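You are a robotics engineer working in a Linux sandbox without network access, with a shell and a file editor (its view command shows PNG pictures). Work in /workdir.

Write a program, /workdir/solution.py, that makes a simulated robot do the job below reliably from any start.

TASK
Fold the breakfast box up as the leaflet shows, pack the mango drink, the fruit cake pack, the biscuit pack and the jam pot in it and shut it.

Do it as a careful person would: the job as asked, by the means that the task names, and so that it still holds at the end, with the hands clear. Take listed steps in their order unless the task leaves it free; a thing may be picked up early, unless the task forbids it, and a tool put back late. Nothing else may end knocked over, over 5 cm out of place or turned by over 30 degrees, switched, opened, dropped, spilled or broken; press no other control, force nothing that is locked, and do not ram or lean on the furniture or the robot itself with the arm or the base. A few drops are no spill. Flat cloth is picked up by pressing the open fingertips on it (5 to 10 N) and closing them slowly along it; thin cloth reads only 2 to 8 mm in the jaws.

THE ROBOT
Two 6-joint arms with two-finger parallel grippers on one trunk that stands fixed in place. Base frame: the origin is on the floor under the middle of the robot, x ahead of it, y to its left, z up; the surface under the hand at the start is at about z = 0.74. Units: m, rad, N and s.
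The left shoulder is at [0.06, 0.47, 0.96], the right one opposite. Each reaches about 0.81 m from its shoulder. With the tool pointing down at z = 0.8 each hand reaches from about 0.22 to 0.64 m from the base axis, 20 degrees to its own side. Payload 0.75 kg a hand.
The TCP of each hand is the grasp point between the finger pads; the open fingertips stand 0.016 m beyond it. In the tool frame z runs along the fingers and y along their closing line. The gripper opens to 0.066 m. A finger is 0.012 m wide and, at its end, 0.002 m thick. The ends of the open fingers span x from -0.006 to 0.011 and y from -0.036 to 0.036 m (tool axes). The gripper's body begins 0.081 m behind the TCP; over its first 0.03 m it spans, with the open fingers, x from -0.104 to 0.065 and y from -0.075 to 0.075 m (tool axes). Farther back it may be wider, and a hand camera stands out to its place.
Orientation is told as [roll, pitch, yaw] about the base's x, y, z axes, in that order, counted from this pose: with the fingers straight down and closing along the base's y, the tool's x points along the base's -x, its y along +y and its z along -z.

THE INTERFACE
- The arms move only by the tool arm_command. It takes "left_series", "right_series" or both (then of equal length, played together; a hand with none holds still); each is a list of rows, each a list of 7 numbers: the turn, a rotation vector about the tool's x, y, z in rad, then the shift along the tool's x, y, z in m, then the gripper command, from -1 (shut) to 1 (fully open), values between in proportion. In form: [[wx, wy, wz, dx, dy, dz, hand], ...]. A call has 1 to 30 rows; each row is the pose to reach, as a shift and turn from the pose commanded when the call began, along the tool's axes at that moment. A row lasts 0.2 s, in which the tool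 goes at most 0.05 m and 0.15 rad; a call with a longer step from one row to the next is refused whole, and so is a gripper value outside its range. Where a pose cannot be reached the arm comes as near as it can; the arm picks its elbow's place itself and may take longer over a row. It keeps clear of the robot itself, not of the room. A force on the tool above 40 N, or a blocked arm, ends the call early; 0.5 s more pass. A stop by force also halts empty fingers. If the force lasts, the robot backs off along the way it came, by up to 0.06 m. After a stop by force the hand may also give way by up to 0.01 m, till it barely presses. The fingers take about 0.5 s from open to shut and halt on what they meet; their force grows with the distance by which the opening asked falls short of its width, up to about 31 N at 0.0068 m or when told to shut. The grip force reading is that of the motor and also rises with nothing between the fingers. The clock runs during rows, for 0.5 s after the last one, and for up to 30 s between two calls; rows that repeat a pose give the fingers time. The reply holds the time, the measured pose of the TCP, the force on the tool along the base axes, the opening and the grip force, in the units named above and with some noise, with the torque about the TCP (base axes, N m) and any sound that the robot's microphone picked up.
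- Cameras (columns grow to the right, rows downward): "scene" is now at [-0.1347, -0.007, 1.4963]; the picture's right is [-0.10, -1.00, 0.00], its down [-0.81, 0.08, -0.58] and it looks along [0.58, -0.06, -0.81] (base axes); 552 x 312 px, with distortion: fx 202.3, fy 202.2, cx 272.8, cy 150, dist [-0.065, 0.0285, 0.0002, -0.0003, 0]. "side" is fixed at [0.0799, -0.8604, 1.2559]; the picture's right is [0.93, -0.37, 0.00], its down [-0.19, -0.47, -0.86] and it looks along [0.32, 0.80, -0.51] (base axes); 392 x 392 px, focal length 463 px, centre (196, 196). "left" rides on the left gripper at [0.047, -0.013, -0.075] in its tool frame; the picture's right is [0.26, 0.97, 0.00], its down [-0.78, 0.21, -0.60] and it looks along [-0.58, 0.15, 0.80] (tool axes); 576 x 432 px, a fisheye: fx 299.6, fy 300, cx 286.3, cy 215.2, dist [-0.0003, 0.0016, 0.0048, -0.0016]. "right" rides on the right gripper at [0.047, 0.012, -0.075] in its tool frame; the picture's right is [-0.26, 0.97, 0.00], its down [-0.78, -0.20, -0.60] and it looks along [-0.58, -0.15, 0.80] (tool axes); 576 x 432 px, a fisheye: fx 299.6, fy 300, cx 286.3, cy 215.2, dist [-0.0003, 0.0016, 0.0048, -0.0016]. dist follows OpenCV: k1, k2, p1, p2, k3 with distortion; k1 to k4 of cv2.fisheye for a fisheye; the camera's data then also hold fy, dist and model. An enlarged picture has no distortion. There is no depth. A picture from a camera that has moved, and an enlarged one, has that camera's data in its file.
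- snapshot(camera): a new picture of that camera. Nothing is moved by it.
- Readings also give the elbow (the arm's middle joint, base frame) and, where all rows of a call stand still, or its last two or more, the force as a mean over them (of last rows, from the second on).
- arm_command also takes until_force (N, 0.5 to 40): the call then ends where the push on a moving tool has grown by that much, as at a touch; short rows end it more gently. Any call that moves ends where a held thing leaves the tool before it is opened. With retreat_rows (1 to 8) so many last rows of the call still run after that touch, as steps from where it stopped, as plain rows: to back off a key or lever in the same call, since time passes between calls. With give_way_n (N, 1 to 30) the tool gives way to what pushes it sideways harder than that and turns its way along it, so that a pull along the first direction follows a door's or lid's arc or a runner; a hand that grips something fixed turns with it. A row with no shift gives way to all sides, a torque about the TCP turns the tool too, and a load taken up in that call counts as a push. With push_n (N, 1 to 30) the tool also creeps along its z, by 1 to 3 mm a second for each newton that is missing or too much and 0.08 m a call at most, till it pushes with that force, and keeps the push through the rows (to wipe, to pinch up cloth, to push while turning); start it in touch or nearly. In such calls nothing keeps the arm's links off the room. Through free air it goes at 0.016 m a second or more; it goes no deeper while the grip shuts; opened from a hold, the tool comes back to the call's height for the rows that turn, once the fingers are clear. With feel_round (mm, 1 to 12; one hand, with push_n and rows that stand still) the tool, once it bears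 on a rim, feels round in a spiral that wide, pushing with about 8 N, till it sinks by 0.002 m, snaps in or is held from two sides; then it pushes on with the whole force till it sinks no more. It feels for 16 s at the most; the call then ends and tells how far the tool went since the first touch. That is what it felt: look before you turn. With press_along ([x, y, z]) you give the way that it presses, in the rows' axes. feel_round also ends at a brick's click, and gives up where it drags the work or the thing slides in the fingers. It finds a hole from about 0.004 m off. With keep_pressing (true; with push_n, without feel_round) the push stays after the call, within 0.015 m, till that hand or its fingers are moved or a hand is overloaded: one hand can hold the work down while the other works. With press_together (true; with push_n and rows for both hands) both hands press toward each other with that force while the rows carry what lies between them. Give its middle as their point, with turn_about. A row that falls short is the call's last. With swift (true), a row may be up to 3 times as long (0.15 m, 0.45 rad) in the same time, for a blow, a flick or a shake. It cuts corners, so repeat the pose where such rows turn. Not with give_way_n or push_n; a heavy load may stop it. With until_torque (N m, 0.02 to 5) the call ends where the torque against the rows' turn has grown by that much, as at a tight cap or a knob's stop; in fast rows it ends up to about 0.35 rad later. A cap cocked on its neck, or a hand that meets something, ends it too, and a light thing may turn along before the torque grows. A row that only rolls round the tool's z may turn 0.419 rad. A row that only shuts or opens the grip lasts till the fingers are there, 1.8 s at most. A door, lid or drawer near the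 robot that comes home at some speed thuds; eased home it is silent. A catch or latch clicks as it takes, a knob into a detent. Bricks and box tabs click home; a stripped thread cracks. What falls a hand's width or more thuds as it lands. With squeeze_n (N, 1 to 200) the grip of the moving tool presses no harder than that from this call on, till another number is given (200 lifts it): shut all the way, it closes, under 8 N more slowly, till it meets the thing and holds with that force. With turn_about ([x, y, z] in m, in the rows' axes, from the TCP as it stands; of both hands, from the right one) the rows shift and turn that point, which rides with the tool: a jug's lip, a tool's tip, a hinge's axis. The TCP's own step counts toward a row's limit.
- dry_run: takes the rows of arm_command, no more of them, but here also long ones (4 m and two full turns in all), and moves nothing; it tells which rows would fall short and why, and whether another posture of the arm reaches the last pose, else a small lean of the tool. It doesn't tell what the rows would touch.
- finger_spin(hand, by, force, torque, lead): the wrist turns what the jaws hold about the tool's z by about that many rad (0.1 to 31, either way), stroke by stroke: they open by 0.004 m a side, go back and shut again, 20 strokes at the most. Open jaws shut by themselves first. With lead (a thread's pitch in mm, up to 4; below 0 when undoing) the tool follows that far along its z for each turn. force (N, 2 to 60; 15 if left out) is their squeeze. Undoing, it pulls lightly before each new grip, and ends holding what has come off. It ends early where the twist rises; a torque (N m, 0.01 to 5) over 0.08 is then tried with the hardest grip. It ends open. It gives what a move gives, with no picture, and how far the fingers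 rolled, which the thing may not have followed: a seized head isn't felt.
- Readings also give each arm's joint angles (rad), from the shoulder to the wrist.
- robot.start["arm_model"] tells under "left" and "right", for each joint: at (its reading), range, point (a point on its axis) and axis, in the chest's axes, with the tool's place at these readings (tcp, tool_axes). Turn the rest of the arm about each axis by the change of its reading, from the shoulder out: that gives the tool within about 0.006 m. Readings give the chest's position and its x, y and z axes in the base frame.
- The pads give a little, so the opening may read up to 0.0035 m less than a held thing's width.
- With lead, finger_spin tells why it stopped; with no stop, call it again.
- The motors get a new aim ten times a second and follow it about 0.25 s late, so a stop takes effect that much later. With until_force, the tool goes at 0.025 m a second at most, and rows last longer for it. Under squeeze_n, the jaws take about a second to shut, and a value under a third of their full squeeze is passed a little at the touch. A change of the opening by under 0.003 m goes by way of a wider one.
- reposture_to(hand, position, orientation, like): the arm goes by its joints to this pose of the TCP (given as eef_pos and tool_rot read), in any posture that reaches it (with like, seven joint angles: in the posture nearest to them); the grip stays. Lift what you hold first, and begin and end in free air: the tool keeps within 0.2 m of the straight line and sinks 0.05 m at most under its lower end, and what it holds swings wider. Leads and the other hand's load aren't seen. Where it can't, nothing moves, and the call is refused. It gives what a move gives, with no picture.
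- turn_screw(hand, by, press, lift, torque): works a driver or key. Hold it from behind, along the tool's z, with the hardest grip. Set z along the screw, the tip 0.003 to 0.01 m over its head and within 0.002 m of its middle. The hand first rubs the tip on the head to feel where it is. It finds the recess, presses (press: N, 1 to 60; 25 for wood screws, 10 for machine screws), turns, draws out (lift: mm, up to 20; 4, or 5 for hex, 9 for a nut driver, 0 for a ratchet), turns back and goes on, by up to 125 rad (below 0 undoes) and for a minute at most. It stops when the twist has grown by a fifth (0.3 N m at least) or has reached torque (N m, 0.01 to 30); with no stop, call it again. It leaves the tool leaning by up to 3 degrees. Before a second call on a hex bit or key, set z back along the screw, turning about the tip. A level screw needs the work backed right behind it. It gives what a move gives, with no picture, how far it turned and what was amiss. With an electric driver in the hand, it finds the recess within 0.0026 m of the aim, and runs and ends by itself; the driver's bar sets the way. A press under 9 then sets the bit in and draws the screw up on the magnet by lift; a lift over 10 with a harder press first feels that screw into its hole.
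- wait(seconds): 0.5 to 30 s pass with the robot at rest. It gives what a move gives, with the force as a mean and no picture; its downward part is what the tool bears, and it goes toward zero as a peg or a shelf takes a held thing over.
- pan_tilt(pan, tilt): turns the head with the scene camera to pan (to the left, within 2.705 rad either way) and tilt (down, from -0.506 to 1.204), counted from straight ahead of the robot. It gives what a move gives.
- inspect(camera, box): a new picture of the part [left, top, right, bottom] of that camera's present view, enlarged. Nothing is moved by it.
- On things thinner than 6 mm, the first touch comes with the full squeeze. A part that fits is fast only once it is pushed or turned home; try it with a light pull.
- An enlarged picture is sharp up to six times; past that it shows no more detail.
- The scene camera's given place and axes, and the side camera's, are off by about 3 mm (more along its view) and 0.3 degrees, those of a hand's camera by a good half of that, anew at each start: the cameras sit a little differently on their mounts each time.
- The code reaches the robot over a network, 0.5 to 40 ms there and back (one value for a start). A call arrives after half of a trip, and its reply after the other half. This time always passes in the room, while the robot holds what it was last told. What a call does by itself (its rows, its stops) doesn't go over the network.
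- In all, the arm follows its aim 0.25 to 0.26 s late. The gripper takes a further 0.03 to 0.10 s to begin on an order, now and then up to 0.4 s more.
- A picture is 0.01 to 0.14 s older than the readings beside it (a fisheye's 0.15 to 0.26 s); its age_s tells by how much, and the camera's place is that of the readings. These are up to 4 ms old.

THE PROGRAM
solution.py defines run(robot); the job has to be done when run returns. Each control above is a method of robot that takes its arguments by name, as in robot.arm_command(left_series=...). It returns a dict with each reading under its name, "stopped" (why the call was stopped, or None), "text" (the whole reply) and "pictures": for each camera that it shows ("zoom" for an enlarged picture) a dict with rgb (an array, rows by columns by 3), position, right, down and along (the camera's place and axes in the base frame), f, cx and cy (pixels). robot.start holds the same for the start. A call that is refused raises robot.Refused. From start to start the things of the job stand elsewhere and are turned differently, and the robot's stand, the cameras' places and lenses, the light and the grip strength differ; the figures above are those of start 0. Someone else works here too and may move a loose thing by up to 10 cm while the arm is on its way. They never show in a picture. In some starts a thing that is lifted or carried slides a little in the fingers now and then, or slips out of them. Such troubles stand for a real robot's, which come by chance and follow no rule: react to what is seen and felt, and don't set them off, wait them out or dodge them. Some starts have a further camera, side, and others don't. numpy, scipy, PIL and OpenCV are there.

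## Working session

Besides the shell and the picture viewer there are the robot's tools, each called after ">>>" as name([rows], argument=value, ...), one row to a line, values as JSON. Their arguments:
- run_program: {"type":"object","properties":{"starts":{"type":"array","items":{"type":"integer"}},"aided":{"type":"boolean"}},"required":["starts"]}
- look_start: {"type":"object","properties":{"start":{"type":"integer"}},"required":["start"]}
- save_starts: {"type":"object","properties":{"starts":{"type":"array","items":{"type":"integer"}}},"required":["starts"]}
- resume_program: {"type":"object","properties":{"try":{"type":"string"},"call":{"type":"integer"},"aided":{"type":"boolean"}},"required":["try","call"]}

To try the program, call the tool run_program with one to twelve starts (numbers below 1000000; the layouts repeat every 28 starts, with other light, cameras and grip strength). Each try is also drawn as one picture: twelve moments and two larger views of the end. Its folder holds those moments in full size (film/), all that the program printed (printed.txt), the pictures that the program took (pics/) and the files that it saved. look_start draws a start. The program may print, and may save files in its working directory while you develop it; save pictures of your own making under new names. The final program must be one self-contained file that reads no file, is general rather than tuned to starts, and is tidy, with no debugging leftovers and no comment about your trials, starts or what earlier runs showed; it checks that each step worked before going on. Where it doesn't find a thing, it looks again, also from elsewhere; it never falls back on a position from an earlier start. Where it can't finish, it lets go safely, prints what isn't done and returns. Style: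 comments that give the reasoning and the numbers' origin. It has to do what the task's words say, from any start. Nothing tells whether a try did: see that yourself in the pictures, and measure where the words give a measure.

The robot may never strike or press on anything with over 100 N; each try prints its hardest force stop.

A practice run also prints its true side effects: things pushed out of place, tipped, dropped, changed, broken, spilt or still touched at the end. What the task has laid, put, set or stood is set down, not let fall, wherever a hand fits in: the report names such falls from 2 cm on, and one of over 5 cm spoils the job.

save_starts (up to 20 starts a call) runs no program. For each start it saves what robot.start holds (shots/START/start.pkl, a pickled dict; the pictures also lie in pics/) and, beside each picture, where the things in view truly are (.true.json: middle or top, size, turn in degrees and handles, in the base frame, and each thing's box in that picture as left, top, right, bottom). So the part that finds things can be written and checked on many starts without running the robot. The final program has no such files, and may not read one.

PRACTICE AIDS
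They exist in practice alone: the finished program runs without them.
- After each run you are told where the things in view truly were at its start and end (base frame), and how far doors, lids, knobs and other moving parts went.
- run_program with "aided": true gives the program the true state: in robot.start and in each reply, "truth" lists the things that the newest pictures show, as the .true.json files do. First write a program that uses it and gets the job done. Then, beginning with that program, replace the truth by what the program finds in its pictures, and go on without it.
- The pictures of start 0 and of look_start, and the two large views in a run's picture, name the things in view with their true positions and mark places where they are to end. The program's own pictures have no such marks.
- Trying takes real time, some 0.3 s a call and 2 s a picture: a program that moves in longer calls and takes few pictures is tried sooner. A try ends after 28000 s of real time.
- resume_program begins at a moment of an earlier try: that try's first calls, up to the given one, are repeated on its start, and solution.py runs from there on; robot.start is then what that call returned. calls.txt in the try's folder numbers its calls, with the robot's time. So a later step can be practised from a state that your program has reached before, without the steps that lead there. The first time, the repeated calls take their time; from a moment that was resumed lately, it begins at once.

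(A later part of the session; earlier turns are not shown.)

```bash
cd /workdir && cat src/f_fold.py src/g_lid.py
```

```text
HEEL = (-5, 0, 0)
X, Y = np.eye(3)[:2]


def spin(axis, degrees):
    return turn(axis, np.radians(degrees))


class Folder(Bench):
    def way(self, arm):
        """Toward this arm's shoulder along the box's y."""
        return 1 if arm is self.rear else -1

    def pressing(self, arm, x, y, z=CARD, force=0, heading=-85, lean=-25):
        heading *= self.way(arm)
        R = hand(heading) @ spin(Y, -lean)
        return self.at((x, y, z), R, 0, HEEL, -UP * force)

    def hold(self, arm, x, y, force, standby=0, **style):
        other = self.other(arm)
        self.travel({arm: [self.pressing(arm, x, y, z, f, **style) for z, f in ((12, 0), (CARD, 0), (CARD, force))],
                     other: [self.at((0, 260 * self.way(other), 100), hand(standby))]})

    def slide(self, x, y, turned, spots):
        """Drags the box under two fingertips till its base's middle is x ahead and y toward its front."""
        box = self.box
        goal = np.array([x, y * box.mirror, np.radians(90 + (90 + turned) * box.mirror)])
        goal[2] += np.round((box.pose[2] - goal[2]) / (2 * np.pi)) * 2 * np.pi

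        def finger(arm, spot, pose, force=0, up=0):
            tip = box.point((*spot, CARD + up), pose)
            return tip, hand(105 * arm.side, -5, 8 * arm.side), 0.0, -UP * force

        def ease(arm, spot):
            ends = [finger(arm, spot, pose) for pose in (box.pose, goal)]
            backed = ends[0][0][0] - box.point((0, 70, 0))[0]
            return min(0.15, 10 * backed + 0.1, 2 * (0.58 - ends[0][0][0]), *(arm.margin(*end[:2]) for end in ends)) + abs(spot[1]) / 1e4 - abs(spot[0]) / 1e5

        for attempt in range(7):
            missing = goal - box.pose
            print('missing', np.round(missing * [1000, 1000, 57.3]), end=' ')
            if (abs(missing) < [0.005, 0.008, 0.03]).all():
                return
            chosen = {arm: max(((u, v) for u in (-70, -35, 0, 35) for v in spots if v * self.way(arm) > 0),
                               key=lambda spot: ease(arm, spot)) for arm in self.arms}
            self.travel({arm: [finger(arm, spot, box.pose, force, up) for force, up in ((0, 10), (0, 0), (10, 0))]
                         for arm, spot in chosen.items()}, height=15 if attempt else 90)
            paths = {}
            for arm, spot in chosen.items():
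                paths[arm] = [finger(arm, spot, box.pose + missing * u, 10) for u in (0.3, 0.6, 0.9, 1.2)]
                drag = 5 * unit(paths[arm][-1][0] - paths[arm][0][0])
                paths[arm] = [(tip, R, gap, push + drag) for tip, R, gap, push in paths[arm]]
            self.move(paths, step=0.012)
            self.move({arm: [self.raised(arm, 15)] for arm in self.arms})
            search_box(box, self.look_around(), box.pose[2] + missing[2] * np.linspace(0, 1.2, 9))
            self.locate()
        raise Failed('the box does not slide')

    def other(self, arm):
        return self.fore if arm is self.rear else self.rear

    def lift_edge(self, arm, name, crease, edge, along, heading, push):
        """Raises a flat panel to 72 degrees; returns the spot of the finger that it then leans on."""
        _, hinge, way, _ = PANELS[crease]
        edge, inward = np.array([*edge, 0.0]), -np.array([*way, 0.0])
        radius = np.dot(edge[:2] - hinge, way)
        upright = hand(heading)
        corner, face = upright.T @ (5 * along - 33 * inward), upright.T @ (-33 * inward)

        def axes(lean, pitch, yaw):
            return (spin(np.cross(along, inward), yaw) @ spin(np.cross(inward, UP), lean)
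                    @ spin(np.cross(along, UP), pitch) @ upright)

        def walk(depth, z, lean=11, pitch=-3, yaw=12, share=1.0, down=0):
            return self.at(edge + depth * inward + z * UP, axes(lean, pitch, yaw), OPEN, corner,
                           inward * share * (push + attempt) - UP * down)

        for attempt in range(4):
            self.travel({arm: [walk(-7.5, 50, share=0)] * 2}, height=60)
            self.locate(arm)
            self.move({arm: [walk(-7.5, z, share=0) for z in (8, 3)] + [walk(-7.5, 0, share=0, down=3)]})
            self.move({arm: [walk(1, 0, share=0.1, down=4), walk(1, 0, down=3), walk(1, 0, down=2)]}, step=0.005)
            self.move({arm: [walk(1, 3, pitch=8), walk(1, 5.5, pitch=20)]}, swing=0.06)
            self.move({arm: [walk(1, 5.5, 13, 20, -4), walk(1, 5.5, 22, 20, -8)]}, swing=0.06)
            self.say(arm, 'hooked', corner)
            if (self.where(arm, corner) - edge) @ inward < 0.75 * (push + attempt):
                break
        else:
            raise Failed(f'no finger gets under the edge of the {name}')
        self.move({arm: [walk(1 + radius * (1 - np.cos(a)), radius * np.sin(a), 22, 20, -8)
                         for a in np.radians([14, 21, 28])]}, step=0.004)
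        self.say(arm, 'arc', corner)
        path = []
        for angle, over, lean, pitch, share in ((36, 6, 22, 15, 0.8), (46, 12, 22, 10, 0.6), (58, 17, 20, 5, 0.5),
                                                (72, 18, 15, 0, 0.4)):
            R = axes(lean, pitch, -0.4 * pitch)
            tip = self.box.folded(name, edge, **{crease: angle}) + R[:, 2] * over
            path.append(self.at(tip, R, OPEN, face, inward * share * push))
        self.move({arm: path}, step=0.008)
        self.say(arm, 'up', face)
        return face

    def settle(self, arm, rows=0):
        for _ in range(2):
            self.move({arm: [(*arm.aim, arm.gap, arm.push + (arm.aim[0] - arm.tip) * 700)]}, hold=rows)

    def fold_side(self, side):
        s, name, arm = SIDES[side], side + ' side', self.fore
        y = -62
        self.hold(self.rear, -15, 38, 26, standby=-60 * s)
        face = self.lift_edge(arm, name, name, (146.5 * s, y), -s * Y, -90 * s, 11)

        def behind(angle, radius=38, force=0):
            point, normal = self.box.underside(name, ((96.5 + radius) * s, y), **{name: angle})
            return self.at(point, hand(-90 * s, 0, -12), OPEN, face, normal * force)

        self.move({arm: [behind(92, force=5)]}, step=0.015)
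        self.box.angles[name] = 88
        self.locate(creases=[name])
        self.move({arm: [behind(112, force=6), behind(131, force=6)]}, step=0.015)
        self.settle(arm, 10)
        self.say(arm, 'over', face)
        self.move({arm: [behind(95), behind(62), behind(62, 70)]}, step=0.02)
        self.box.angles[name] = 75

    def fold_ear(self, arm, side):
        s, w = SIDES[side], self.way(arm)
        name = side + (' back ear' if arm is self.rear else ' front ear')
        R = self.stirring(arm, s)

        def behind(angle, force=0, up=0):
            point, normal = self.box.underside(name, ((96.5 + 42) * s, (88 + 36) * w), **{name: angle})
            return self.at(point - 7 * normal + up * UP, R, spot=(0, 0, -12), push=normal * force)

        self.travel({arm: [behind(-25, up=50)] * 2})
        self.locate(arm)
        self.move({arm: [behind(-25)] + [behind(a, 2) for a in range(0, 151, 15)]}, step=0.012)
        self.settle(arm, 10)
        self.say(arm, name)
        self.move({arm: [behind(a) for a in (120, 90, 65)] + [behind(65, up=50)]}, step=0.02)
        self.box.angles.update({name: 86, side + ' side': 67})

    def straighten(self, side):
        s, name, arm = SIDES[side], side + ' side', self.rear

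        def behind(angle, up=0, force=0):
            point, normal = self.box.underside(name, (146.5 * s, 76), **{name: angle})
            return self.at(point + 8 * s * X + up * UP, self.stirring(arm, s), spot=(0, 0, -10), push=normal * force)

        self.move({arm: [behind(52, 50), behind(52), behind(70), behind(92, force=3)]}, step=0.02, hold=2)
        self.say(arm, 'straight')
        self.move({arm: [behind(60), behind(60, 40)]})
        self.box.angles[name] = 75

    def stirring(self, arm, s):
        w = self.way(arm)
        return hand(45, 16, 22) if s < 0 < w else hand(30 * w, 0, 17 * w)

    def bracing(self, side, z=CARD, force=0, shut=0.0):
        s, upright = SIDES[side], hand(-90)
        lean = 12 if s > 0 else 25
        gap = OPEN + shut * (34 * np.cos(np.radians(lean)) + 48.5 * np.sin(np.radians(lean)) - 8 - OPEN)
        return self.at((64 * s, 40, z), spin(Y, -s * lean) @ spin(X, -20) @ upright, gap,
                       upright.T @ (-s * gap / 2, 5, 0), -UP * force)

    def straddle(self, side):
        self.travel({self.rear: [self.bracing(side, 12), self.bracing(side), self.bracing(side, force=22)]}, height=80)

    def brace(self, side):
        self.move({self.rear: [self.bracing(side, force=22, shut=u / 6) for u in range(1, 7) for _ in range(2)]})
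        self.box.angles[side + ' side'] = 90
        self.say(self.rear, 'braced')
        self.locate()

    def fold_front(self):
        arm = self.fore
        self.move({arm: [self.raised(arm, 100), self.at((0, -260, 100), hand(0))]})
        self.straddle('far')
        self.brace('far')
        self.lift_edge(arm, 'inner', 'front', (0, -197), X, 0, 9)

        def clamp(front, bend, gap=0):
            point, normal = self.box.underside('inner', (0, y), **{'front': front, 'top': 0, 'inner': 0, crease: bend})
            return self.at(point + normal * max(gap, CARD) / 2, hand(0, 0, front + bend - 90), gap)

        for crease, y in (('top', -142.5),):
            self.move({arm: [clamp(74, 2, gap) for gap in np.linspace(1000 * arm.gap, 16, 5)]}, step=0.02)
            self.settle(arm)
            self.move({arm: [(*clamp(74, 2, gap)[:3], arm.push) for gap in (11, 6, 0)]}, hold=2)
            self.say(arm, 'clamped')
            self.move({arm: [clamp(*state) for state in ((68, 22), (52, 45), (32, 70), (18, 88), (14, 98))]},
                      step=0.01, swing=0.08, hold=12)
            self.say(arm, 'bent')
            self.move({arm: [clamp(28, 82), clamp(52, 45), clamp(68, 22), clamp(78, 0), clamp(78, 0, 16)]}, step=0.015, hold=1)
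            self.say(arm, 'back')
        tip, R = arm.aim
        self.move({arm: [(tip, R, 0.05), (tip - 0.065 * R[:, 2], R, 0.066)]})
        self.box.angles.update(front=33, top=48)

    def roll_front(self):
        arm = self.fore

        def backing(y, z, lean=45, gap=42, force=0):
            return self.at((0, y, z), hand(0, 0, -lean), gap, (0, gap / 2, 0), Y * force)

        def over(bend, force, radius=35):
            lean = np.interp(bend, (90, 160), (35, -10))
            point, _ = self.box.underside('inner', (0, -149.5 - radius), front=90, top=min(bend, 85), inner=max(bend - 85, 0))
            gap = (point[1] + 92) / np.cos(np.radians(lean))
            return self.at(point, hand(0, 0, -lean), gap, (0, -gap / 2, 0), 10 * Y - force * UP)

        self.travel({arm: [backing(-195, 30)]}, height=100)
        self.locate(creases=['front', 'top'])
        self.move({arm: [backing(y, 42, force=force) for y, force in ((-135, 1), (-116, 2), (-105, 4), (-92, 10))]}, step=0.012)
        self.say(arm, 'backed', (0, 21, 0))
        for row in ((95, 6), (72, 0)):
            self.move({arm: [over(*row)]}, step=0.008, hold=2)
            self.say(arm, row)
        bend = 95
        for _ in range(10):
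            self.move({arm: [over(bend + 12, 14)]}, step=0.008, hold=5)
            _, y, z = self.where(arm, (0, -500 * arm.opening, 0))
            bend = 90 + np.degrees(np.arctan2(55 - z, y + 84))
            self.say(arm, round(bend), (0, -500 * arm.opening, 0))
            if bend > 120:
                break
        self.move({arm: [over(145, 3, 38), over(155, 0, 41), over(160, 0, 41)]}, step=0.004, hold=3)
        self.say(arm, 'rolled', (0, -500 * arm.opening, 0))
        self.move({arm: [self.at((0, -86, 14), hand(0, 0, 8), push=4 * UP)]}, hold=5)
        self.say(arm, 'pinched')
        self.seat_tabs()

    def on_wall(self, z=20, gap=0, tilt=0, force=0):
        R, pivot = spin(X, tilt), np.array([0, -93, 0])
        return self.at(pivot + R @ (0, 5, z), R @ hand(0), gap, push=-force * UP)

    def seat_tabs(self):
        arm = self.fore
        self.move({arm: [self.on_wall(24)]}, hold=2)
        self.move({self.rear: [self.bracing('far', 6, 0, 1)] + [self.bracing('far', z) for z in (6, 6, 90)]
                   + [self.at((0, 300, 120), hand(0))]})
        for _ in range(4):
            self.move({arm: [self.on_wall(24, 4), self.on_wall(18, 4, force=8), self.on_wall(14, 4, force=18)]}, step=0.004, hold=3)
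            self.say(arm, 'seated')
            self.move({arm: [self.on_wall(14, 4), self.on_wall(14, 4), self.on_wall(14, 13), self.on_wall(24, 13)]}, hold=1)
            if self.clicks >= 2:
                break
        else:
            raise Failed('the tabs do not click into their slots')
        self.box.angles.update({'front': 90, 'top': 82, 'inner': 98, 'near side': 89, 'far side': 89,
                                'near front ear': 90, 'far front ear': 90})


class LidFolder(Folder):
    def grip_wall(self):
        arm = self.fore
        self.travel({arm: [self.on_wall(90, 44)], self.rear: [self.at((0, 330, 200), hand(0))]}, height=self.headroom())
        self.locate(arm)
        self.move({arm: [self.on_wall(20, 44), self.on_wall()]}, hold=3)

    def release_wall(self):
        self.move({self.fore: [self.on_wall(z, 44) for z in (20, 20, 20, 90)]})

    def carry(self, x, y, turned, tilt=0):
        box = self.box
        goal = np.array([x, y * box.mirror, np.radians(90 + (90 + turned) * box.mirror)])
        goal[2] += np.round((box.pose[2] - goal[2]) / (2 * np.pi)) * 2 * np.pi
        box.pose[:] = goal
        self.move({self.fore: [self.on_wall(tilt=tilt)]}, step=0.015, swing=0.06, hold=1)

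    def raise_lid(self):
        arm = self.rear

        def leading(tilt, back, gap=0, out=0):
            T, pivot = spin(X, tilt), np.array([0, -93, 0])
            R = hand(0, 0, 90 - tilt - back)
            return self.at(pivot + T @ (self.box.folded('lid', (0, 302 + out, CARD / 2), back=back) - pivot), R, gap)

        self.travel({arm: [self.free(arm, 0.37, 0.42, 0.97, 180, 0, 40)]})
        self.move({self.fore: [self.on_wall(tilt=12)]}, swing=0.06)
        self.carry(0.4, -0.02, -12, tilt=28)
        self.move({arm: [leading(27, -2, OPEN, 85)]})
        self.move({arm: [leading(27, -2, gap) for gap in (OPEN, OPEN, 45, 25, 10, 0)]}, step=0.02, hold=2)
        self.say(arm, 'gripped')
        states = (22, 8), (16, 20), (8, 36), (0, 52), (0, 66), (0, 80), (0, 93)
        self.move({self.fore: [self.on_wall(tilt=tilt) for tilt, _ in states], arm: [leading(*state) for state in states]},
                  step=0.02, swing=0.06, hold=5)
        self.say(arm, 'upright')
        self.move({arm: [leading(0, back) for back in (78, 63, 48)] + [leading(0, 48, 45), leading(0, 40, 45), leading(0, 33, 45, 80)]})
        self.box.angles.update(back=26)

    def clamping(self, name, spot, heading, tilt, gap=0, out=0, **angles):
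        """The fingertips on either side of a spot of the lid's panels; upright: the hand's axes when these stand up."""
        origin, *ends = self.box.folded(name, np.r_[np.zeros((1, 3)), np.eye(3)] + (*spot, CARD / 2), **angles)
        R = (ends - origin).T @ spin(X, -90) @ hand(heading, tilt)
        return self.at(origin - out * R[:, 2], R, gap)

    def catch(self, name, spot, heading, tilt, back):
        """Comes down round the end of the sloping lid, leads it up to the angle back and grips it."""
        arm, box = self.rear, self.box
        R = hand(heading, 0, 14)

        def under(angle, beyond=0, up=0):
            point = box.folded(name, (*spot, 0), back=angle) + beyond * Y - up * R[:, 2]
            return self.at(point, R, OPEN, hand(heading).T @ Y * OPEN / 2)

        self.travel({arm: [under(11.5, 42, 110), under(11.5, 42)]}, height=self.headroom())
        self.move({arm: [under(angle) for angle in (11.5, 20, 32, 44, back - 8)]
                   + [self.clamping(name, spot, heading, tilt, gap, back=back) for gap in (OPEN, 45, 25, 10, 0)]}, step=0.02, hold=2)
        self.say(arm, 'caught')

    def fold_wing(self, side, back=75, tilt=20):
        s, name, arm = SIDES[side], side + ' wing', self.rear
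        grip = name, (121 * s, 282), 90 + 90 * s, tilt * s

        def bent(angle, gap=0, out=0):
            return self.clamping(*grip, gap, out, **{'back': back, name: angle})

        self.catch(*grip, back)
        self.move({arm: [bent(angle) for angle in range(13, 149, 15)]}, swing=0.135, hold=20)
        self.say(arm, 'over')
        self.move({arm: [bent(angle) for angle in (130, 110, 88)] + [bent(88, 30)] * 3 + [bent(88, 30, 50)]}, swing=0.135)
        self.box.angles[name] = 85

    def fold_flap(self):
        arm = self.rear
        grip = 'flap', (0, 328), 0, 0

        def bent(back, angle, gap=0, out=0):
            return self.clamping(*grip, gap, out, back=back, flap=angle)

        self.catch(*grip, 70)
        self.move({arm: [bent(*state) for state in ((60, 25), (47, 50), (34, 72), (22, 92), (14, 110))]}, step=0.02, hold=8)
        self.say(arm, 'over')
        self.move({arm: [bent(26, 64)] + [bent(26, 64, 30)] * 3 + [bent(26, 64, 30, 60)]}, step=0.02)
        self.box.angles.update(back=26, flap=62)

    def shut_lid(self):
        fore, rear, box = self.fore, self.rear, self.box

        def behind(y, z, gap=OPEN, lean=36, push=(0, 0, 0)):
            return self.at((0, y, z), hand(0, 0, lean), gap, (0, gap / 2 + 2, 0), push)

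        def on_lid(angle, force=2):
            point, normal = box.underside('lid', (0, 142.7 + 57), back=90, lid=angle)
            return behind(*point[1:], push=normal * force)

        def before(y, z, force=0):
            return self.at((0, y, z), hand(0, 0, -40), 0, (0, -2, 0), Y * force)

        def on_flap(lid, flap, force=0, away=0):
            point, normal = box.underside('flap', (0, 315.6 + 22), back=90, lid=lid, flap=flap)
            return before(*(point - away * normal)[1:], force)

        self.travel({fore: [before(-115, 28)], rear: [behind(345, 22, 0)]}, height=self.headroom())
        self.locate()
        self.move({fore: [before(-94, 28)]}, step=0.01)
        self.move({rear: [behind(91.5 + r * np.cos(np.radians(a)), r * np.sin(np.radians(a)), OPEN * (a > 40)) for a, r in (
            (6, 212), (15, 203), (28, 198), (42, 192), (56, 180), (70, 155), (82, 125))] + [on_lid(0)]}, step=0.02)
        self.say(rear, 'upright')
        for angles in ((12, 24, 36), (48, 60), (72,)):
            self.move({rear: [on_lid(angle) for angle in angles]}, step=0.006, hold=1)
            self.say(rear, angles)
        self.box_view()
        self.move({fore: [before(-130, 45), on_flap(72, 55, away=22)]}, step=0.02)
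        self.hand_view(fore)
        self.move({fore: [on_flap(72, 62), on_flap(72, 82, 3), on_flap(72, 106, 7)]}, step=0.008, hold=1)
        self.say(fore, 'flap in')
        self.move({fore: [on_flap(80, 102, 7)], rear: [on_lid(81, 5)]}, step=0.006, hold=1)
        self.say(fore, 'entered')
        self.move({fore: [before(-100, 70), before(-100, 115)]})
        self.say(fore, 'left')
        self.move({fore: [self.at((0, -62, z), hand(0, 0, -20), push=-force * UP) for z, force in ((110, 0), (80, 0), (54, 2))],
                   rear: [on_lid(81, 5)] * 2 + [on_lid(88)]}, step=0.012, hold=3)
        self.say(fore, 'down')
        self.move({arm: [self.raised(arm, 130)] for arm in self.arms})
        box.angles.update(back=90, lid=90, flap=90)
```

```bash
cd /workdir && cat src/h_pack.py; for f in dev/harness.py dev/ex.py dev/e10.py dev/e11.py dev/e12.py dev/fake.py dev/clear.py; do echo "#### $f"; cat $f; done
```

```text
# Where the food is looked for: what the two arms can reach, and a little more.
REACHED = (0.15, 0.75, -0.72, 0.72)
# Height of the fingertips over the table while they grip food that lies on it.
GRIP_Z = 8.0
# The edge of the plate that the arms stand on, and the far side of the work place, where the leaflet stands.
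FENCE = np.array([(0.2, y, z) for y in np.arange(-0.7, 0.7, 0.01) for z in (0.8, 0.82, 0.845)]
                 + [(0.65, y, z) for y in np.arange(-0.22, 0.22, 0.01) for z in np.arange(0.76, 1.0, 0.02)])


def elbow_room(tip, R, gap, points):
    """The least distance in mm of these points from the hand: its rail, bracket, camera and fingers."""
    g = 500 * gap
    parts = [(-35, 35, -75, 75, -127, -97), (-106, -30, -25, 25, -141, -91), (27, 63, -33, 33, -111, -76)]
    for width, thickness, start, end in ((6, 4, -16, 0), (11, 11, -41, -16), (20, 28, -97, -41)):
        parts += [(-width, width, g, g + thickness, start, end), (-width, width, -g - thickness, -g, start, end)]
    low, high = np.reshape(parts, (-1, 3, 2)).transpose(2, 0, 1)
    mm = ((points - tip) @ R * 1000)[:, None]
    outside = np.maximum(low - mm, mm - high)
    return (np.linalg.norm(np.maximum(outside, 0), axis=-1) + np.minimum(outside.max(-1), 0)).min()


class Packer(LidFolder):
    def recognise(self, item, view, radius, limit):
        x, y, _ = item.pose
        found = item.sightings(view, (x - radius, x + radius, y - radius, y + radius))
        self.note(item, found)
        if found and found[0][0] < limit:
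            item.pose, item.size = np.array(found[0][1]), found[0][2]
            return True
        return False

    def spot(self, item):
        """Looks for the item in the head's picture, then closely at each likely place."""
        for _, pose, _ in item.sightings(self.scene, REACHED)[:4:2]:
            item.pose = np.array(pose)
            if self.recognise(item, self.head_view(block(200, 300, 40) / 1000 + [*pose[:2], TABLE]), 0.12, 5):
                return True
        return False

    def survey(self, items):
        """Finds these items; the arms make way, and at last their own cameras search, if one is hidden."""
        missing = list(items)
        for place in (None, (0.33, 0.13, 1.03), (0.3, 0.45, 1.0), (0.45, 0.62, 1.0)):
            if place:
                self.travel({arm: [self.free(arm, *place)] for arm in self.arms}, height=self.headroom())
            self.look_around()
            missing = [item for item in missing if not self.spot(item)]
            if not missing:
                return
        for place in ((x, y, 0.95) for y in (0.55, 0.35, 0.15) for x in (0.28, 0.44)):
            self.move({arm: [self.free(arm, *place)] for arm in self.arms}, hold=2)
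            for arm in self.arms:
                view = self.hand_view(arm)
                for item in list(missing):
                    item.pose = np.array([arm.tip[0] + 0.1, arm.tip[1], 0])
                    if self.recognise(item, view, 0.22, 9):
                        missing.remove(item)
            if not missing:
                return
        raise Failed(f'the {missing[0].name} is nowhere to be seen')

    def obstacles(self, item):
        return np.concatenate(self.box.rims() + [other.outline() for other in self.items if other is not item])

    def gripping(self, pose, z, flip, pitch, gap):
        """A waypoint over food at this pose, with the fingers closing across it."""
        return np.array([*pose[:2], TABLE + z / 1000]), hand(np.degrees(pose[2]) + flip) @ spin(Y, pitch), gap / 1000

    def plan_grip(self, item, goals, z):
        """Chooses the arm, how it takes the item and the goal, for most room and reach at both ends."""
        points, width = np.r_[self.obstacles(item), FENCE], item.size[1]

        def ease(arm, pose, z, flip, pitch, gap):
            low, high = (self.gripping(pose, height, flip, pitch, gap) for height in (z, 175))
            return min(elbow_room(*low, points) + 3, 50 * arm.margin(*low[:2]), 50 * arm.margin(*high[:2]))

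        options = []
        for arm in self.arms:
            for pitch in (0, -10, 10, -20, 20, -30, 30):
                take = max((min(ease(arm, item.pose, GRIP_Z, flip, pitch, gap), 0.6 * (gap - width)), gap, flip)
                           for flip in range(0, 360, 30 if item.round() else 180) for gap in (OPEN, width + 8))
                put = max((min(ease(arm, goal, z, flip, pitch, width + 8), 12), -k, flip)
                          for k, goal in enumerate(goals) for flip in (0, 180))
                options.append((min(take[0], put[0]) + 0.2 * (take[0] + put[0]) - abs(pitch) / 10,
                                (arm, pitch, take[1], take[2], goals[-put[1]], put[2])))
        score, plan = max(options, key=lambda option: option[0])
        self.note('plan', (round(float(score), 1), plan[0].name, *plan[1:4], plan[5]))
        return plan

    def take(self, item, goals, z):
        """Grips the item once the hand's camera has seen it lie between the fingers; returns the plan, or None."""
        for _ in range(4):
            plan = arm, pitch, gap, flip, _, _ = self.plan_grip(item, goals, z)
            before = item.pose
            hover = self.gripping(before, item.size[2] + 25, flip, pitch, OPEN)
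            near = np.linalg.norm(hover[0] - arm.tip) < 0.05
            self.travel({arm: [hover] * 2, self.other(arm): self.parked(self.other(arm))},
                        height=70 if near else self.headroom())
            if not self.recognise(item, self.hand_view(arm), 0.13, 7):
                return None
            turned = 0 if item.round() else (item.pose[2] - before[2] + np.pi / 2) % np.pi - np.pi / 2
            item.pose[2] = before[2] + turned
            if np.linalg.norm(item.pose[:2] - before[:2]) < 0.012 and abs(turned) < 0.25:
                break
        else:
            return None
        self.move({arm: [self.gripping(item.pose, height, flip, pitch, gap) for height in (item.size[2] + 12, GRIP_Z)]},
                  step=0.012)
        self.move({arm: [(*arm.aim, 0.0)]}, hold=5, squeeze_n=item.squeeze)
        self.say(arm, 'gripped')
        return plan

    def convey(self, item, goals, floor=0):
        """One attempt to pick the item up and set it down at one of the goals."""
        plan = self.take(item, goals, GRIP_Z + floor)
        if not plan:
            return
        arm, pitch, _, _, goal, flip = plan
        width, points = item.size[1], self.obstacles(item)
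        end, R, _ = self.gripping(goal, GRIP_Z + floor + 1, flip, pitch, 0)
        start = arm.aim[0]
        shares = np.linspace(0, 1, int(np.linalg.norm(end - start) / 0.025) + 3)
        line = start + np.outer(shares, end - start)
        # As low as the things on the way allow, with one rise and one descent.
        near = np.linalg.norm(line[:, None, :2] - points[:, :2], axis=2) < 0.07
        tops = np.where(near, points[:, 2], TABLE).max(1) + 0.03
        line[:, 2] = np.minimum(np.maximum.accumulate(tops), np.maximum.accumulate(tops[::-1])[::-1])
        path = [(tip, axes, 0.0) for tip, axes in zip(line, arm.turning(arm.aim, (end, R), shares))]
        try:
            for leg, step in ((path[:1], 0.012), (path[1:], 0.028), ([(end, R, 0.0)], 0.012)):
                if abs(1000 * arm.opening - width) > 9:
                    raise Slipped(f'the {item.name} is not in the fingers')
                self.move({arm: leg}, step=step, carrying=True)
            self.say(arm, 'put')
            item.pose = goal
        except Slipped as slip:
            self.note('slip', slip)
        gap = min(max(arm.opening, width / 1000) + 0.009, 0.066)
        self.move({arm: [(*arm.aim, gap)]}, hold=2, squeeze_n=200)
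        self.move({arm: [self.raised(arm, 75)]}, step=0.02)

    def slot(self, item):
        """The item's place in the box: the jam and the biscuits toward the right arm, the others lengthwise beside them."""
        x, yaw, ys = {'jam pot': (-42, 90, (57, -44)), 'biscuit pack': (38, 0, (49, -41)),
                      'mango drink': (-42, 90, (-17, 32)), 'fruit cake pack': (38, 90, (-22, 33))}[item.name]
        return np.array([*self.box.point((x, ys[self.fore is self.right], 0))[:2], self.box.pose[2] + np.radians(yaw)])

    def packed(self, item):
        """Lying flat in the box, clear of where the wings and the flap come down."""
        x, y, _ = self.box.local(item.outline()).T
        return abs(x).max() < 90 and -76 < y.min() and y.max() < 95

    def pack(self):
        self.survey(self.items)
        for item in self.items:
            for _ in range(6):
                if self.packed(item):
                    break
                self.locate()
                self.convey(item, [self.slot(item)], CARD)
                self.park()
                self.survey([item])
            else:
                raise Failed(f'the {item.name} does not get into the box')
#### dev/harness.py

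# ---- development harness ----
import pickle, traceback, os
np.set_printoptions(precision=4, suppress=True, linewidth=220)
TRUE={'front':'front wall','top':'wall top','inner':'inner wall','back':'back wall','lid':'lid','flap':'lid flap','sideR':'right side','sideL':'left side','earBR':'right back ear','earBL':'left back ear','earFR':'right front ear','earFL':'left front ear','wingR':'right lid wing','wingL':'left lid wing'}
class Logged:
    def __init__(s,robot):
        s._r=robot; s.first=s.start=robot.start; s.Refused=robot.Refused; s.log=[]; s.T={}; s.seen=set(); s.note(robot.start); s.keys=None; s.only=None; s.extra=None
    def note(s,r):
        if r.get('truth'):
            s.seen={t['name'] for t in r['truth']}
            for t in r['truth']: s.T[t['name']]=t
            b='breakfast box back wall'
            if b not in s.seen and {'breakfast box lid','breakfast box'}<=s.seen:
                B=s.T['breakfast box']; d=np.subtract(s.T['breakfast box lid']['pivot'],B['centre']); s.T[b]=dict(now=round(float(np.degrees(np.arctan2(d[2],np.hypot(*d[:2])-.0915)))))
    def ang(s,*names): return ' '.join(f"{n}={s.T['breakfast box '+TRUE[n]]['now']}"+('' if 'breakfast box '+TRUE[n] in s.seen else '?') for n in (names or s.only or TRUE) if 'breakfast box '+TRUE[n] in s.T and (names or abs(s.T['breakfast box '+TRUE[n]]['now'])>0.9))
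    def box(s): t=s.T['breakfast box']; return t['centre'],t['yaw'],t['tilt']
    def __getattr__(s,n):
        if n.startswith('__'): raise AttributeError(n)
        f=getattr(s._r,n)
        def g(**a):
            r=f(**a); s.note(r); s.log.append((n,a,r,s.extra() if s.extra else None))
            odd={k:v for k,v in r.items() if k not in s.start and 'joints allow' not in k and 'mean force' not in k and k not in('truth','stops so far')}
            if (odd or r.get('stopped')) and n not in('inspect','snapshot','dry_run'): print('   !!',len(s.log),(r.get('stopped') or '').split(';')[0][11:],{k:v for k,v in odd.items() if 'stopped' not in k} or '')
            return r
        return g
def run(robot):
    global LG
    import sys
    import types
    m=sys.modules['sol']=types.ModuleType('sol')
    for k,v in list(globals().items()):
        if isinstance(v,(type,types.FunctionType)) and getattr(v,'__module__','')==Arm.__init__.__module__: v.__module__='sol'; setattr(m,k,v)
    keep=sys.stdout; sys.stdout=open('dev.txt','w',buffering=1)
    LG=Logged(robot)
    try: experiment(LG)
    except Exception: print(*[f"{f.name}:{f.lineno}" for f in traceback.extract_tb(sys.exc_info()[2])[1:]],"Error",repr(sys.exc_info()[1]))
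    finally:
        sys.stdout=keep
        pickle.dump((LG.first,LG.log),open('log.pkl','wb'))

#### dev/ex.py

def true_pose(truth):
    T={t['name']:t for t in truth}; b=T['breakfast box']; A=[0j]; Bp=[complex(*b['centre'][:2])]
    for k,c in (('front',-91.5j),('back',91.5j),('sideR',96.5),('sideL',-96.5)):
        if 'breakfast box '+TRUE[k] in T: A.append(c); Bp.append(complex(*T['breakfast box '+TRUE[k]]['pivot'][:2]))
    if all(abs(T.get('breakfast box '+n,{'now':9})['now'])<2 for n in('lid','back wall')):
        for k,c in (('lid',142.7j),('flap',315.6j),('wingR',92+229.4j),('wingL',-92+229.4j)):
            if 'breakfast box '+TRUE[k] in T: A.append(c); Bp.append(complex(*T['breakfast box '+TRUE[k]]['pivot'][:2]))
    A=np.array(A)/1000; Bp=np.array(Bp)
    z=np.sum((Bp-Bp.mean())*np.conj(A-A.mean()))+.003*np.exp(1j*np.radians(b['yaw'])); z/=abs(z); c=Bp.mean()-z*A.mean()
    return c.real,c.imag,float(np.angle(z))
def err(j):
    if 'breakfast box' not in LG.T: return ''
    d=j.box.pose-true_pose([LG.T[n] for n in LG.seen|{'breakfast box'}]); d[2]=(d[2]+np.pi)%(2*np.pi)-np.pi
    return 'err'+str(np.round(d*[1000,1000,57.3],1))+(f" tilt {LG.box()[2]}" if LG.box()[2] else '')
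def show(j,arm=None,tag='',spot=(0,0,0)):
    print(tag,len(LG.log),j.reply['time_s'],*((arm.name[0],np.round(j.where(arm,spot),1),'F',np.round(arm.force@j.box.axes()),round(arm.opening*1000,1)) if arm else ()),LG.ang(),err(j))
def mark(j,tag):
    """a moment to resume from"""
    pickle.dump(({k:v for k,v in j.__dict__.items() if k!='robot'},LG.T,len(LG.log)),open(tag+'.pkl','wb')); print('MARK',tag,len(LG.log),j.reply['time_s'],LG.ang(),err(j))
def restore(cls,robot,src,tag):
    d,T,n=pickle.load(open(f'/workdir/runs/{src}/{tag}.pkl','rb')); j=cls.__new__(cls); j.__dict__.update(d); j.robot=robot
    robot.T={**T,**robot.T}; robot.log=[None]*n
    if type(robot._r).__name__=='Fake': robot._r.fake(j)
    return j
def say(s,arm=None,tag='',spot=(0,0,0)):
    show(s,arm,tag,spot)
    if type(LG._r).__name__!='Fake': pickle.dump(({k:v for k,v in s.__dict__.items() if k!='robot'},LG.T,len(LG.log)),open(f'{len(LG.log)}.pkl','wb'))
Bench.say=say
def note(s,what,found):
    if isinstance(what,str): return print('  ',what,found)
    if not found: return print('   see',what.name,'nothing')
    c,p,size=found[0]; t=LG.T.get(what.name)
    print('   see',what.name[:5],round(c,1),np.round(np.multiply(p,[1000,1000,57.3])),'' if size==what.shapes[0][0] else size,*(['err',np.round((np.subtract(p[:2],t['centre'][:2]))*1000),round((np.degrees(p[2])-t['yaw']+90)%180-90),'tilt',t.get('tilt')] if t and what.name in LG.seen else []))
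Bench.note=note
#### dev/e10.py
def experiment(robot):
    j=Folder(robot); j.find_blank(); j.calibrate(); mark(j,'cal')
    for side,x,y,t in (('far',.374,.062,10),('near',.445,.04,0)):
        j.slide(x,y,t,(-175,-117,-60,117,180,240,300,335)); mark(j,'s'+side)
        j.fold_side(side); mark(j,side)
        j.fold_ear(j.fore,side)
        j.hold(j.fore,-15,-60,12,30); j.fold_ear(j.rear,side); j.straighten(side); mark(j,'e'+side)
    j.hold(j.rear,-15,60,22); j.locate(creases=['far side','near side']); print(j.box.angles['far side'],j.box.angles['near side']); mark(j,'front')
    LG.only=('front','top','inner','sideR','sideL','earFR','earFL'); a=j.fore
    j.fold_front(); mark(j,'bent'); j.roll_front()
    j.move({a:[j.at((0,-88,18),hand(0),30),j.at((0,-88,90),hand(0),30)]}); show(j,a,'rel'); j.box_view(); mark(j,'roll')
#### dev/e11.py
def trial(j,side,y,along,heading,push,swing,lean0=7,lift=6,merge=True):
    s=SIDES[side]; arm=j.fore; edge=np.array([146.5*s,y,0.]); inward=-s*X; upright=hand(heading)
    key='side'+'LR'[(s>0)==(j.box.mirror>0)]
    corner=upright.T@(5*along-33*inward); low=upright.T@(-5*along-33*inward)
    def axes(lean,pitch,yaw): return spin(np.cross(along,inward),yaw)@spin(np.cross(inward,UP),lean)@spin(np.cross(along,UP),pitch)@upright
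    def walk(depth,z,lean=lean0,pitch=-3,yaw=12,force=push,down=0,t=0,spot=corner):
        return j.at(edge+depth*inward+z*UP+t*along,axes(lean,pitch,yaw),OPEN,spot,inward*force-UP*down)
    out=[]
    def note(spot=corner):
        p=j.where(arm,spot)-edge; out.append(f"{p@inward:.1f},{p@along:.0f},{p[2]:.1f}:{LG.T.get('breakfast box '+TRUE[key],{}).get('now')}")
    j.travel({arm:[walk(-7.5,30,force=0)]*2},height=30); j.locate(arm)
    j.move({arm:[walk(-7.5,z,force=0) for z in (8,3)]+[walk(-7.5,0,force=0,down=3)]})
    j.move({arm:[walk(1,0,force=1,down=4),walk(1,0,down=3),walk(1,0,down=2)]},step=.005); note()
    j.move({arm:[walk(1,lift*.55,pitch=8),walk(1,lift,pitch=20)]},swing=swing); note()
    j.move({arm:[walk(1,lift,12 if merge else lean0,20,-4),walk(1,lift,22,20,-8)]},swing=swing); note()
    j.move({arm:[walk(3,1,22,10,-8,7,0,-3,low),walk(4,0,22,5,-8,7,0,20,low)]},step=.004,swing=swing); note(low)
    j.move({arm:[walk(-8,4,22,5,-8,0,0,20,low)]},step=.01)
    print(side,push,swing,lean0,lift,'|',*out,err(j))
def experiment(robot):
    j=Folder(robot); j.find_blank(); j.calibrate(); mark(j,'cal')
    for side,x,y,t in (('far',.378,.062,13),('near',.445,.04,0)):
        s=SIDES[side]
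        for k,(push,swing,lean0,lift) in enumerate(((8,.04,7,6),(11,.04,7,6),(11,.11,7,6),(11,.04,14,6),(11,.04,7,4.5),(8,.04,14,4.5),(14,.04,7,6))):
            if k==0: j.slide(x,y,t,(-175,-117,-60,117,180,240,300,335)); print(); j.hold(j.rear,-15,38,26,-60*s)
            try: trial(j,side,-65 if s<0 else -55,-s*Y,-90*s,push,swing,lean0,lift)
            except Failed as e: print(e)
#### dev/e12.py
def experiment(robot):
    j=restore(Packer,robot,'048_start7','flap'); j.items=breakfast()
    LG.only=('back','lid','flap')
    j.carry(.395,.02,0); j.release_wall(); j.pack(); j.box_view(); mark(j,'packed'); j.shut_lid(); j.park(); j.box_view(); mark(j,'shut')
#### dev/fake.py
"""fake.py start [run call]: runs solution.py against a robot that simply goes where it is told (reach / step checks only)."""
import sys,os,pickle,json,glob,numpy as np
sys.path[:0]=['/workdir','/workdir/dev']
import solution as S
from scipy.spatial.transform import Rotation as Rot
n=int(sys.argv[1])
from clear import check,report
class Fake:
    class Refused(Exception): pass
    def __init__(s):
        st=pickle.load(open(f'/workdir/shots/{n%28}/start.pkl','rb')); s.pics=st['pictures']
        T={}
        for f in glob.glob(f'/workdir/shots/{n%28}/pics/*.true.json'):
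            t=json.load(open(f))
            for x in (t if isinstance(t,list) else t['things']): T[x['name']]=x
        st['truth']=list(T.values()); s.cmd={a:S.Arm(a,st).cmd for a in('left','right')}
        if len(sys.argv)>3:
            _,log=pickle.load(open(f'/workdir/runs/{sys.argv[2]}/log.pkl','rb')); e=log[int(sys.argv[3])-1]; st=dict(e[2]); s.cmd={a:x['cmd'] for a,x in zip(('left','right'),e[3])}
        s.start=st; s.r=dict(st); s.r['pictures']={}; s.n=0
    def fake(s,j):
        s.cmd={a.name:a.cmd for a in j.arms}; s.r=dict(j.reply)
    def put(s,a,p,R):
        s.cmd[a]=(p,R); s.r[a+'_eef_pos']=list(p); s.r[a+'_tool_rot']=list(Rot.from_matrix(R@S.DOWN).as_euler('xyz'))
    def arm_command(s,**k):
        P={a:[(*s.cmd[a],s.r[a+'_finger_gap'])] for a in s.cmd}
        for a in('left','right'):
            rows=k.get(a+'_series')
            if rows is None: continue
            assert len(rows)<=30; last=np.zeros(7); p,R=s.cmd[a]
            for r in map(np.array,rows):
                if np.linalg.norm(r[3:6]-last[3:6])>.05 or np.linalg.norm(S.rotvec(S.rotmat(last[:3]).T@S.rotmat(r[:3])))>.15: raise s.Refused(f'step {last} {r}')
                last=r
            P[a]=[(p+R@r[3:6],R@S.rotmat(r[:3]),(r[6]+1)*.033) for r in map(np.array,rows)]
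            s.put(a,p+R@r[3:6],R@S.rotmat(r[:3])); s.sq=k.get('squeeze_n',getattr(s,'sq',200)); s.r[a+'_finger_gap']=max((r[6]+1)*.033,.046*(s.sq<200)); T=len(rows)*.2+.5
        check(P)
        s.r['time_s']=round(s.r['time_s']+T,1); s.r['heard']='click'; return dict(s.r)
    def reposture_to(s,hand,position,orientation,like=None):
        s.put(hand,np.array(position),Rot.from_euler('xyz',orientation).as_matrix()@S.DOWN); return dict(s.r)
    def snapshot(s,camera): return dict(pictures={camera:s.pics[camera]})
    def inspect(s,camera,box): return dict(pictures={'zoom':s.pics[camera]})
    def wait(s,**k): return dict(s.r)
    pan_tilt=wait
sb=S.search_box
def search(box,*a):
    L=sys._getframe(1).f_locals
    if 'goal' in L: box.pose[:]=L['goal']; return .9
    return sb(box,*a) if sys._getframe(1).f_code.co_name=='find_blank' else .9
S.search_box=search
S.STIFF=S.STIFF*1e9; S.Arm.lead=lambda s,q:0*q
S.fit=lambda *a:(999,.1)
def spot(j,item):
    if item.pose is None: t=S.LG.T.get(item.name,dict(centre=[.6,.29],yaw=0)); item.pose=np.array([*t['centre'][:2],np.radians(t['yaw'])])
    return True
S.Packer.spot=spot; S.Packer.recognise=lambda *a:True
f=Fake(); d=f'/tmp/fake_start{n}'; os.makedirs(d,exist_ok=True); os.chdir(d); S.run(f)
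t=open('dev.txt').read().splitlines()
bad=[l for l in t if 'cannot' in l or 'Error' in l or 'Refused' in l or l.startswith('  File')]
print(n,'sim time',f.r['time_s'],'lines',len(t),*[b[-200:] for b in bad],sep=' | ')
report(float(os.environ.get('CL',12)))
#### dev/clear.py
"""clearances (mm) of the hands in a dry run, by calling line"""
import sys,numpy as np,itertools,solution as S
def boxes(a,gap):
    c=-13 if a=='left' else 13; g=gap*500
    B={'rail':(-35,35,-75,75,-111,-81),'bracket':(-104,-30,-25,25,-125,-75),'cam':(29,65,c-20,c+20,-95,-60),'wrist':(-30,30,-40,40,-220,-111)}
    for k,(z0,z1,w,t) in enumerate(((0,16,6,4),(-25,0,11,11),(-50,-25,16,19),(-81,-50,20,28))):
        B[f'f{k}+']=(2-w,2+w,g,g+t,z0,z1); B[f'f{k}-']=(2-w,2+w,-g-t,-g,z0,z1)
    return list(B),np.array(list(B.values()),float).reshape(-1,3,2)/1000
U=np.array([u for u in itertools.product(np.linspace(0,1,5),repeat=3) if sum(x in(0,1) for x in u)>=2])
worst={}; arms={}
def note(kind,d,what):
    f=sys._getframe(); L=[]
    while f:
        if f.f_code.co_filename.endswith('solution.py') and f.f_code.co_name not in('g','call','move','run'): L.append(f"{f.f_code.co_name}:{f.f_lineno}" if f.f_code.co_name!='experiment' else '')
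        f=f.f_back
    k=('<'.join(L[:3]),kind)
    if d<worst.get(k,(1e9,))[0]: worst[k]=(d,what)
def check(P):
    for i in range(max(map(len,P.values()))):
        H={}
        for a,L in P.items():
            p,R,g=L[min(i,len(L)-1)]; N,B=boxes(a,g); pts=(B[:,None,:,0]+U*(B[:,None,:,1]-B[:,None,:,0]))@R.T+p; H[a]=N,B,p,R,pts
            if len(L)>1:
                A=arms.setdefault(a,S.Arm(a,{a+'_eef_pos':p,a+'_tool_rot':[0,0,0],a+'_contact_force':0,a+'_finger_gap':0})); q=A.ik(p,R); m=np.minimum(q-S.Q_LOW,S.Q_HIGH-q); note('reach',m.min()*250,f'q{m.argmin()+1}={q[m.argmin()]:.2f}')
                d=np.maximum(pts[...,0]-.185,pts[...,2]-.833).min(1); note('plate',d.min()*1000-12,a[0]+N[d.argmin()])
                d=np.maximum(.61+.15*(pts[...,2]-.74)-pts[...,0],pts[...,2]-1.0).min(1); note('leaflet',d.min()*1000,a[0]+N[d.argmin()])
                d=pts[:4,:,2].min(1)-.74; note('table',d.min()*1000,a[0]+N[d.argmin()])
        for a,b in (('left','right'),('right','left')):
            N,B,p,R,_=H[a]; q=((H[b][4]-p)@R)[:,:,None]; e=np.maximum(B[:,:,0]-q,q-B[:,:,1]); d=(np.linalg.norm(np.maximum(e,0),axis=-1)+np.minimum(e.max(-1),0)).min(1)
            j,k=np.unravel_index(d.argmin(),d.shape); note('hands',d.min()*1000,f'{b[0]}{H[b][0][j]}/{a[0]}{N[k]}')
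def report(lim):
    for (w,kind),(d,what) in worst.items():
        if d<lim: print('   ',w,kind,round(d),what)
```

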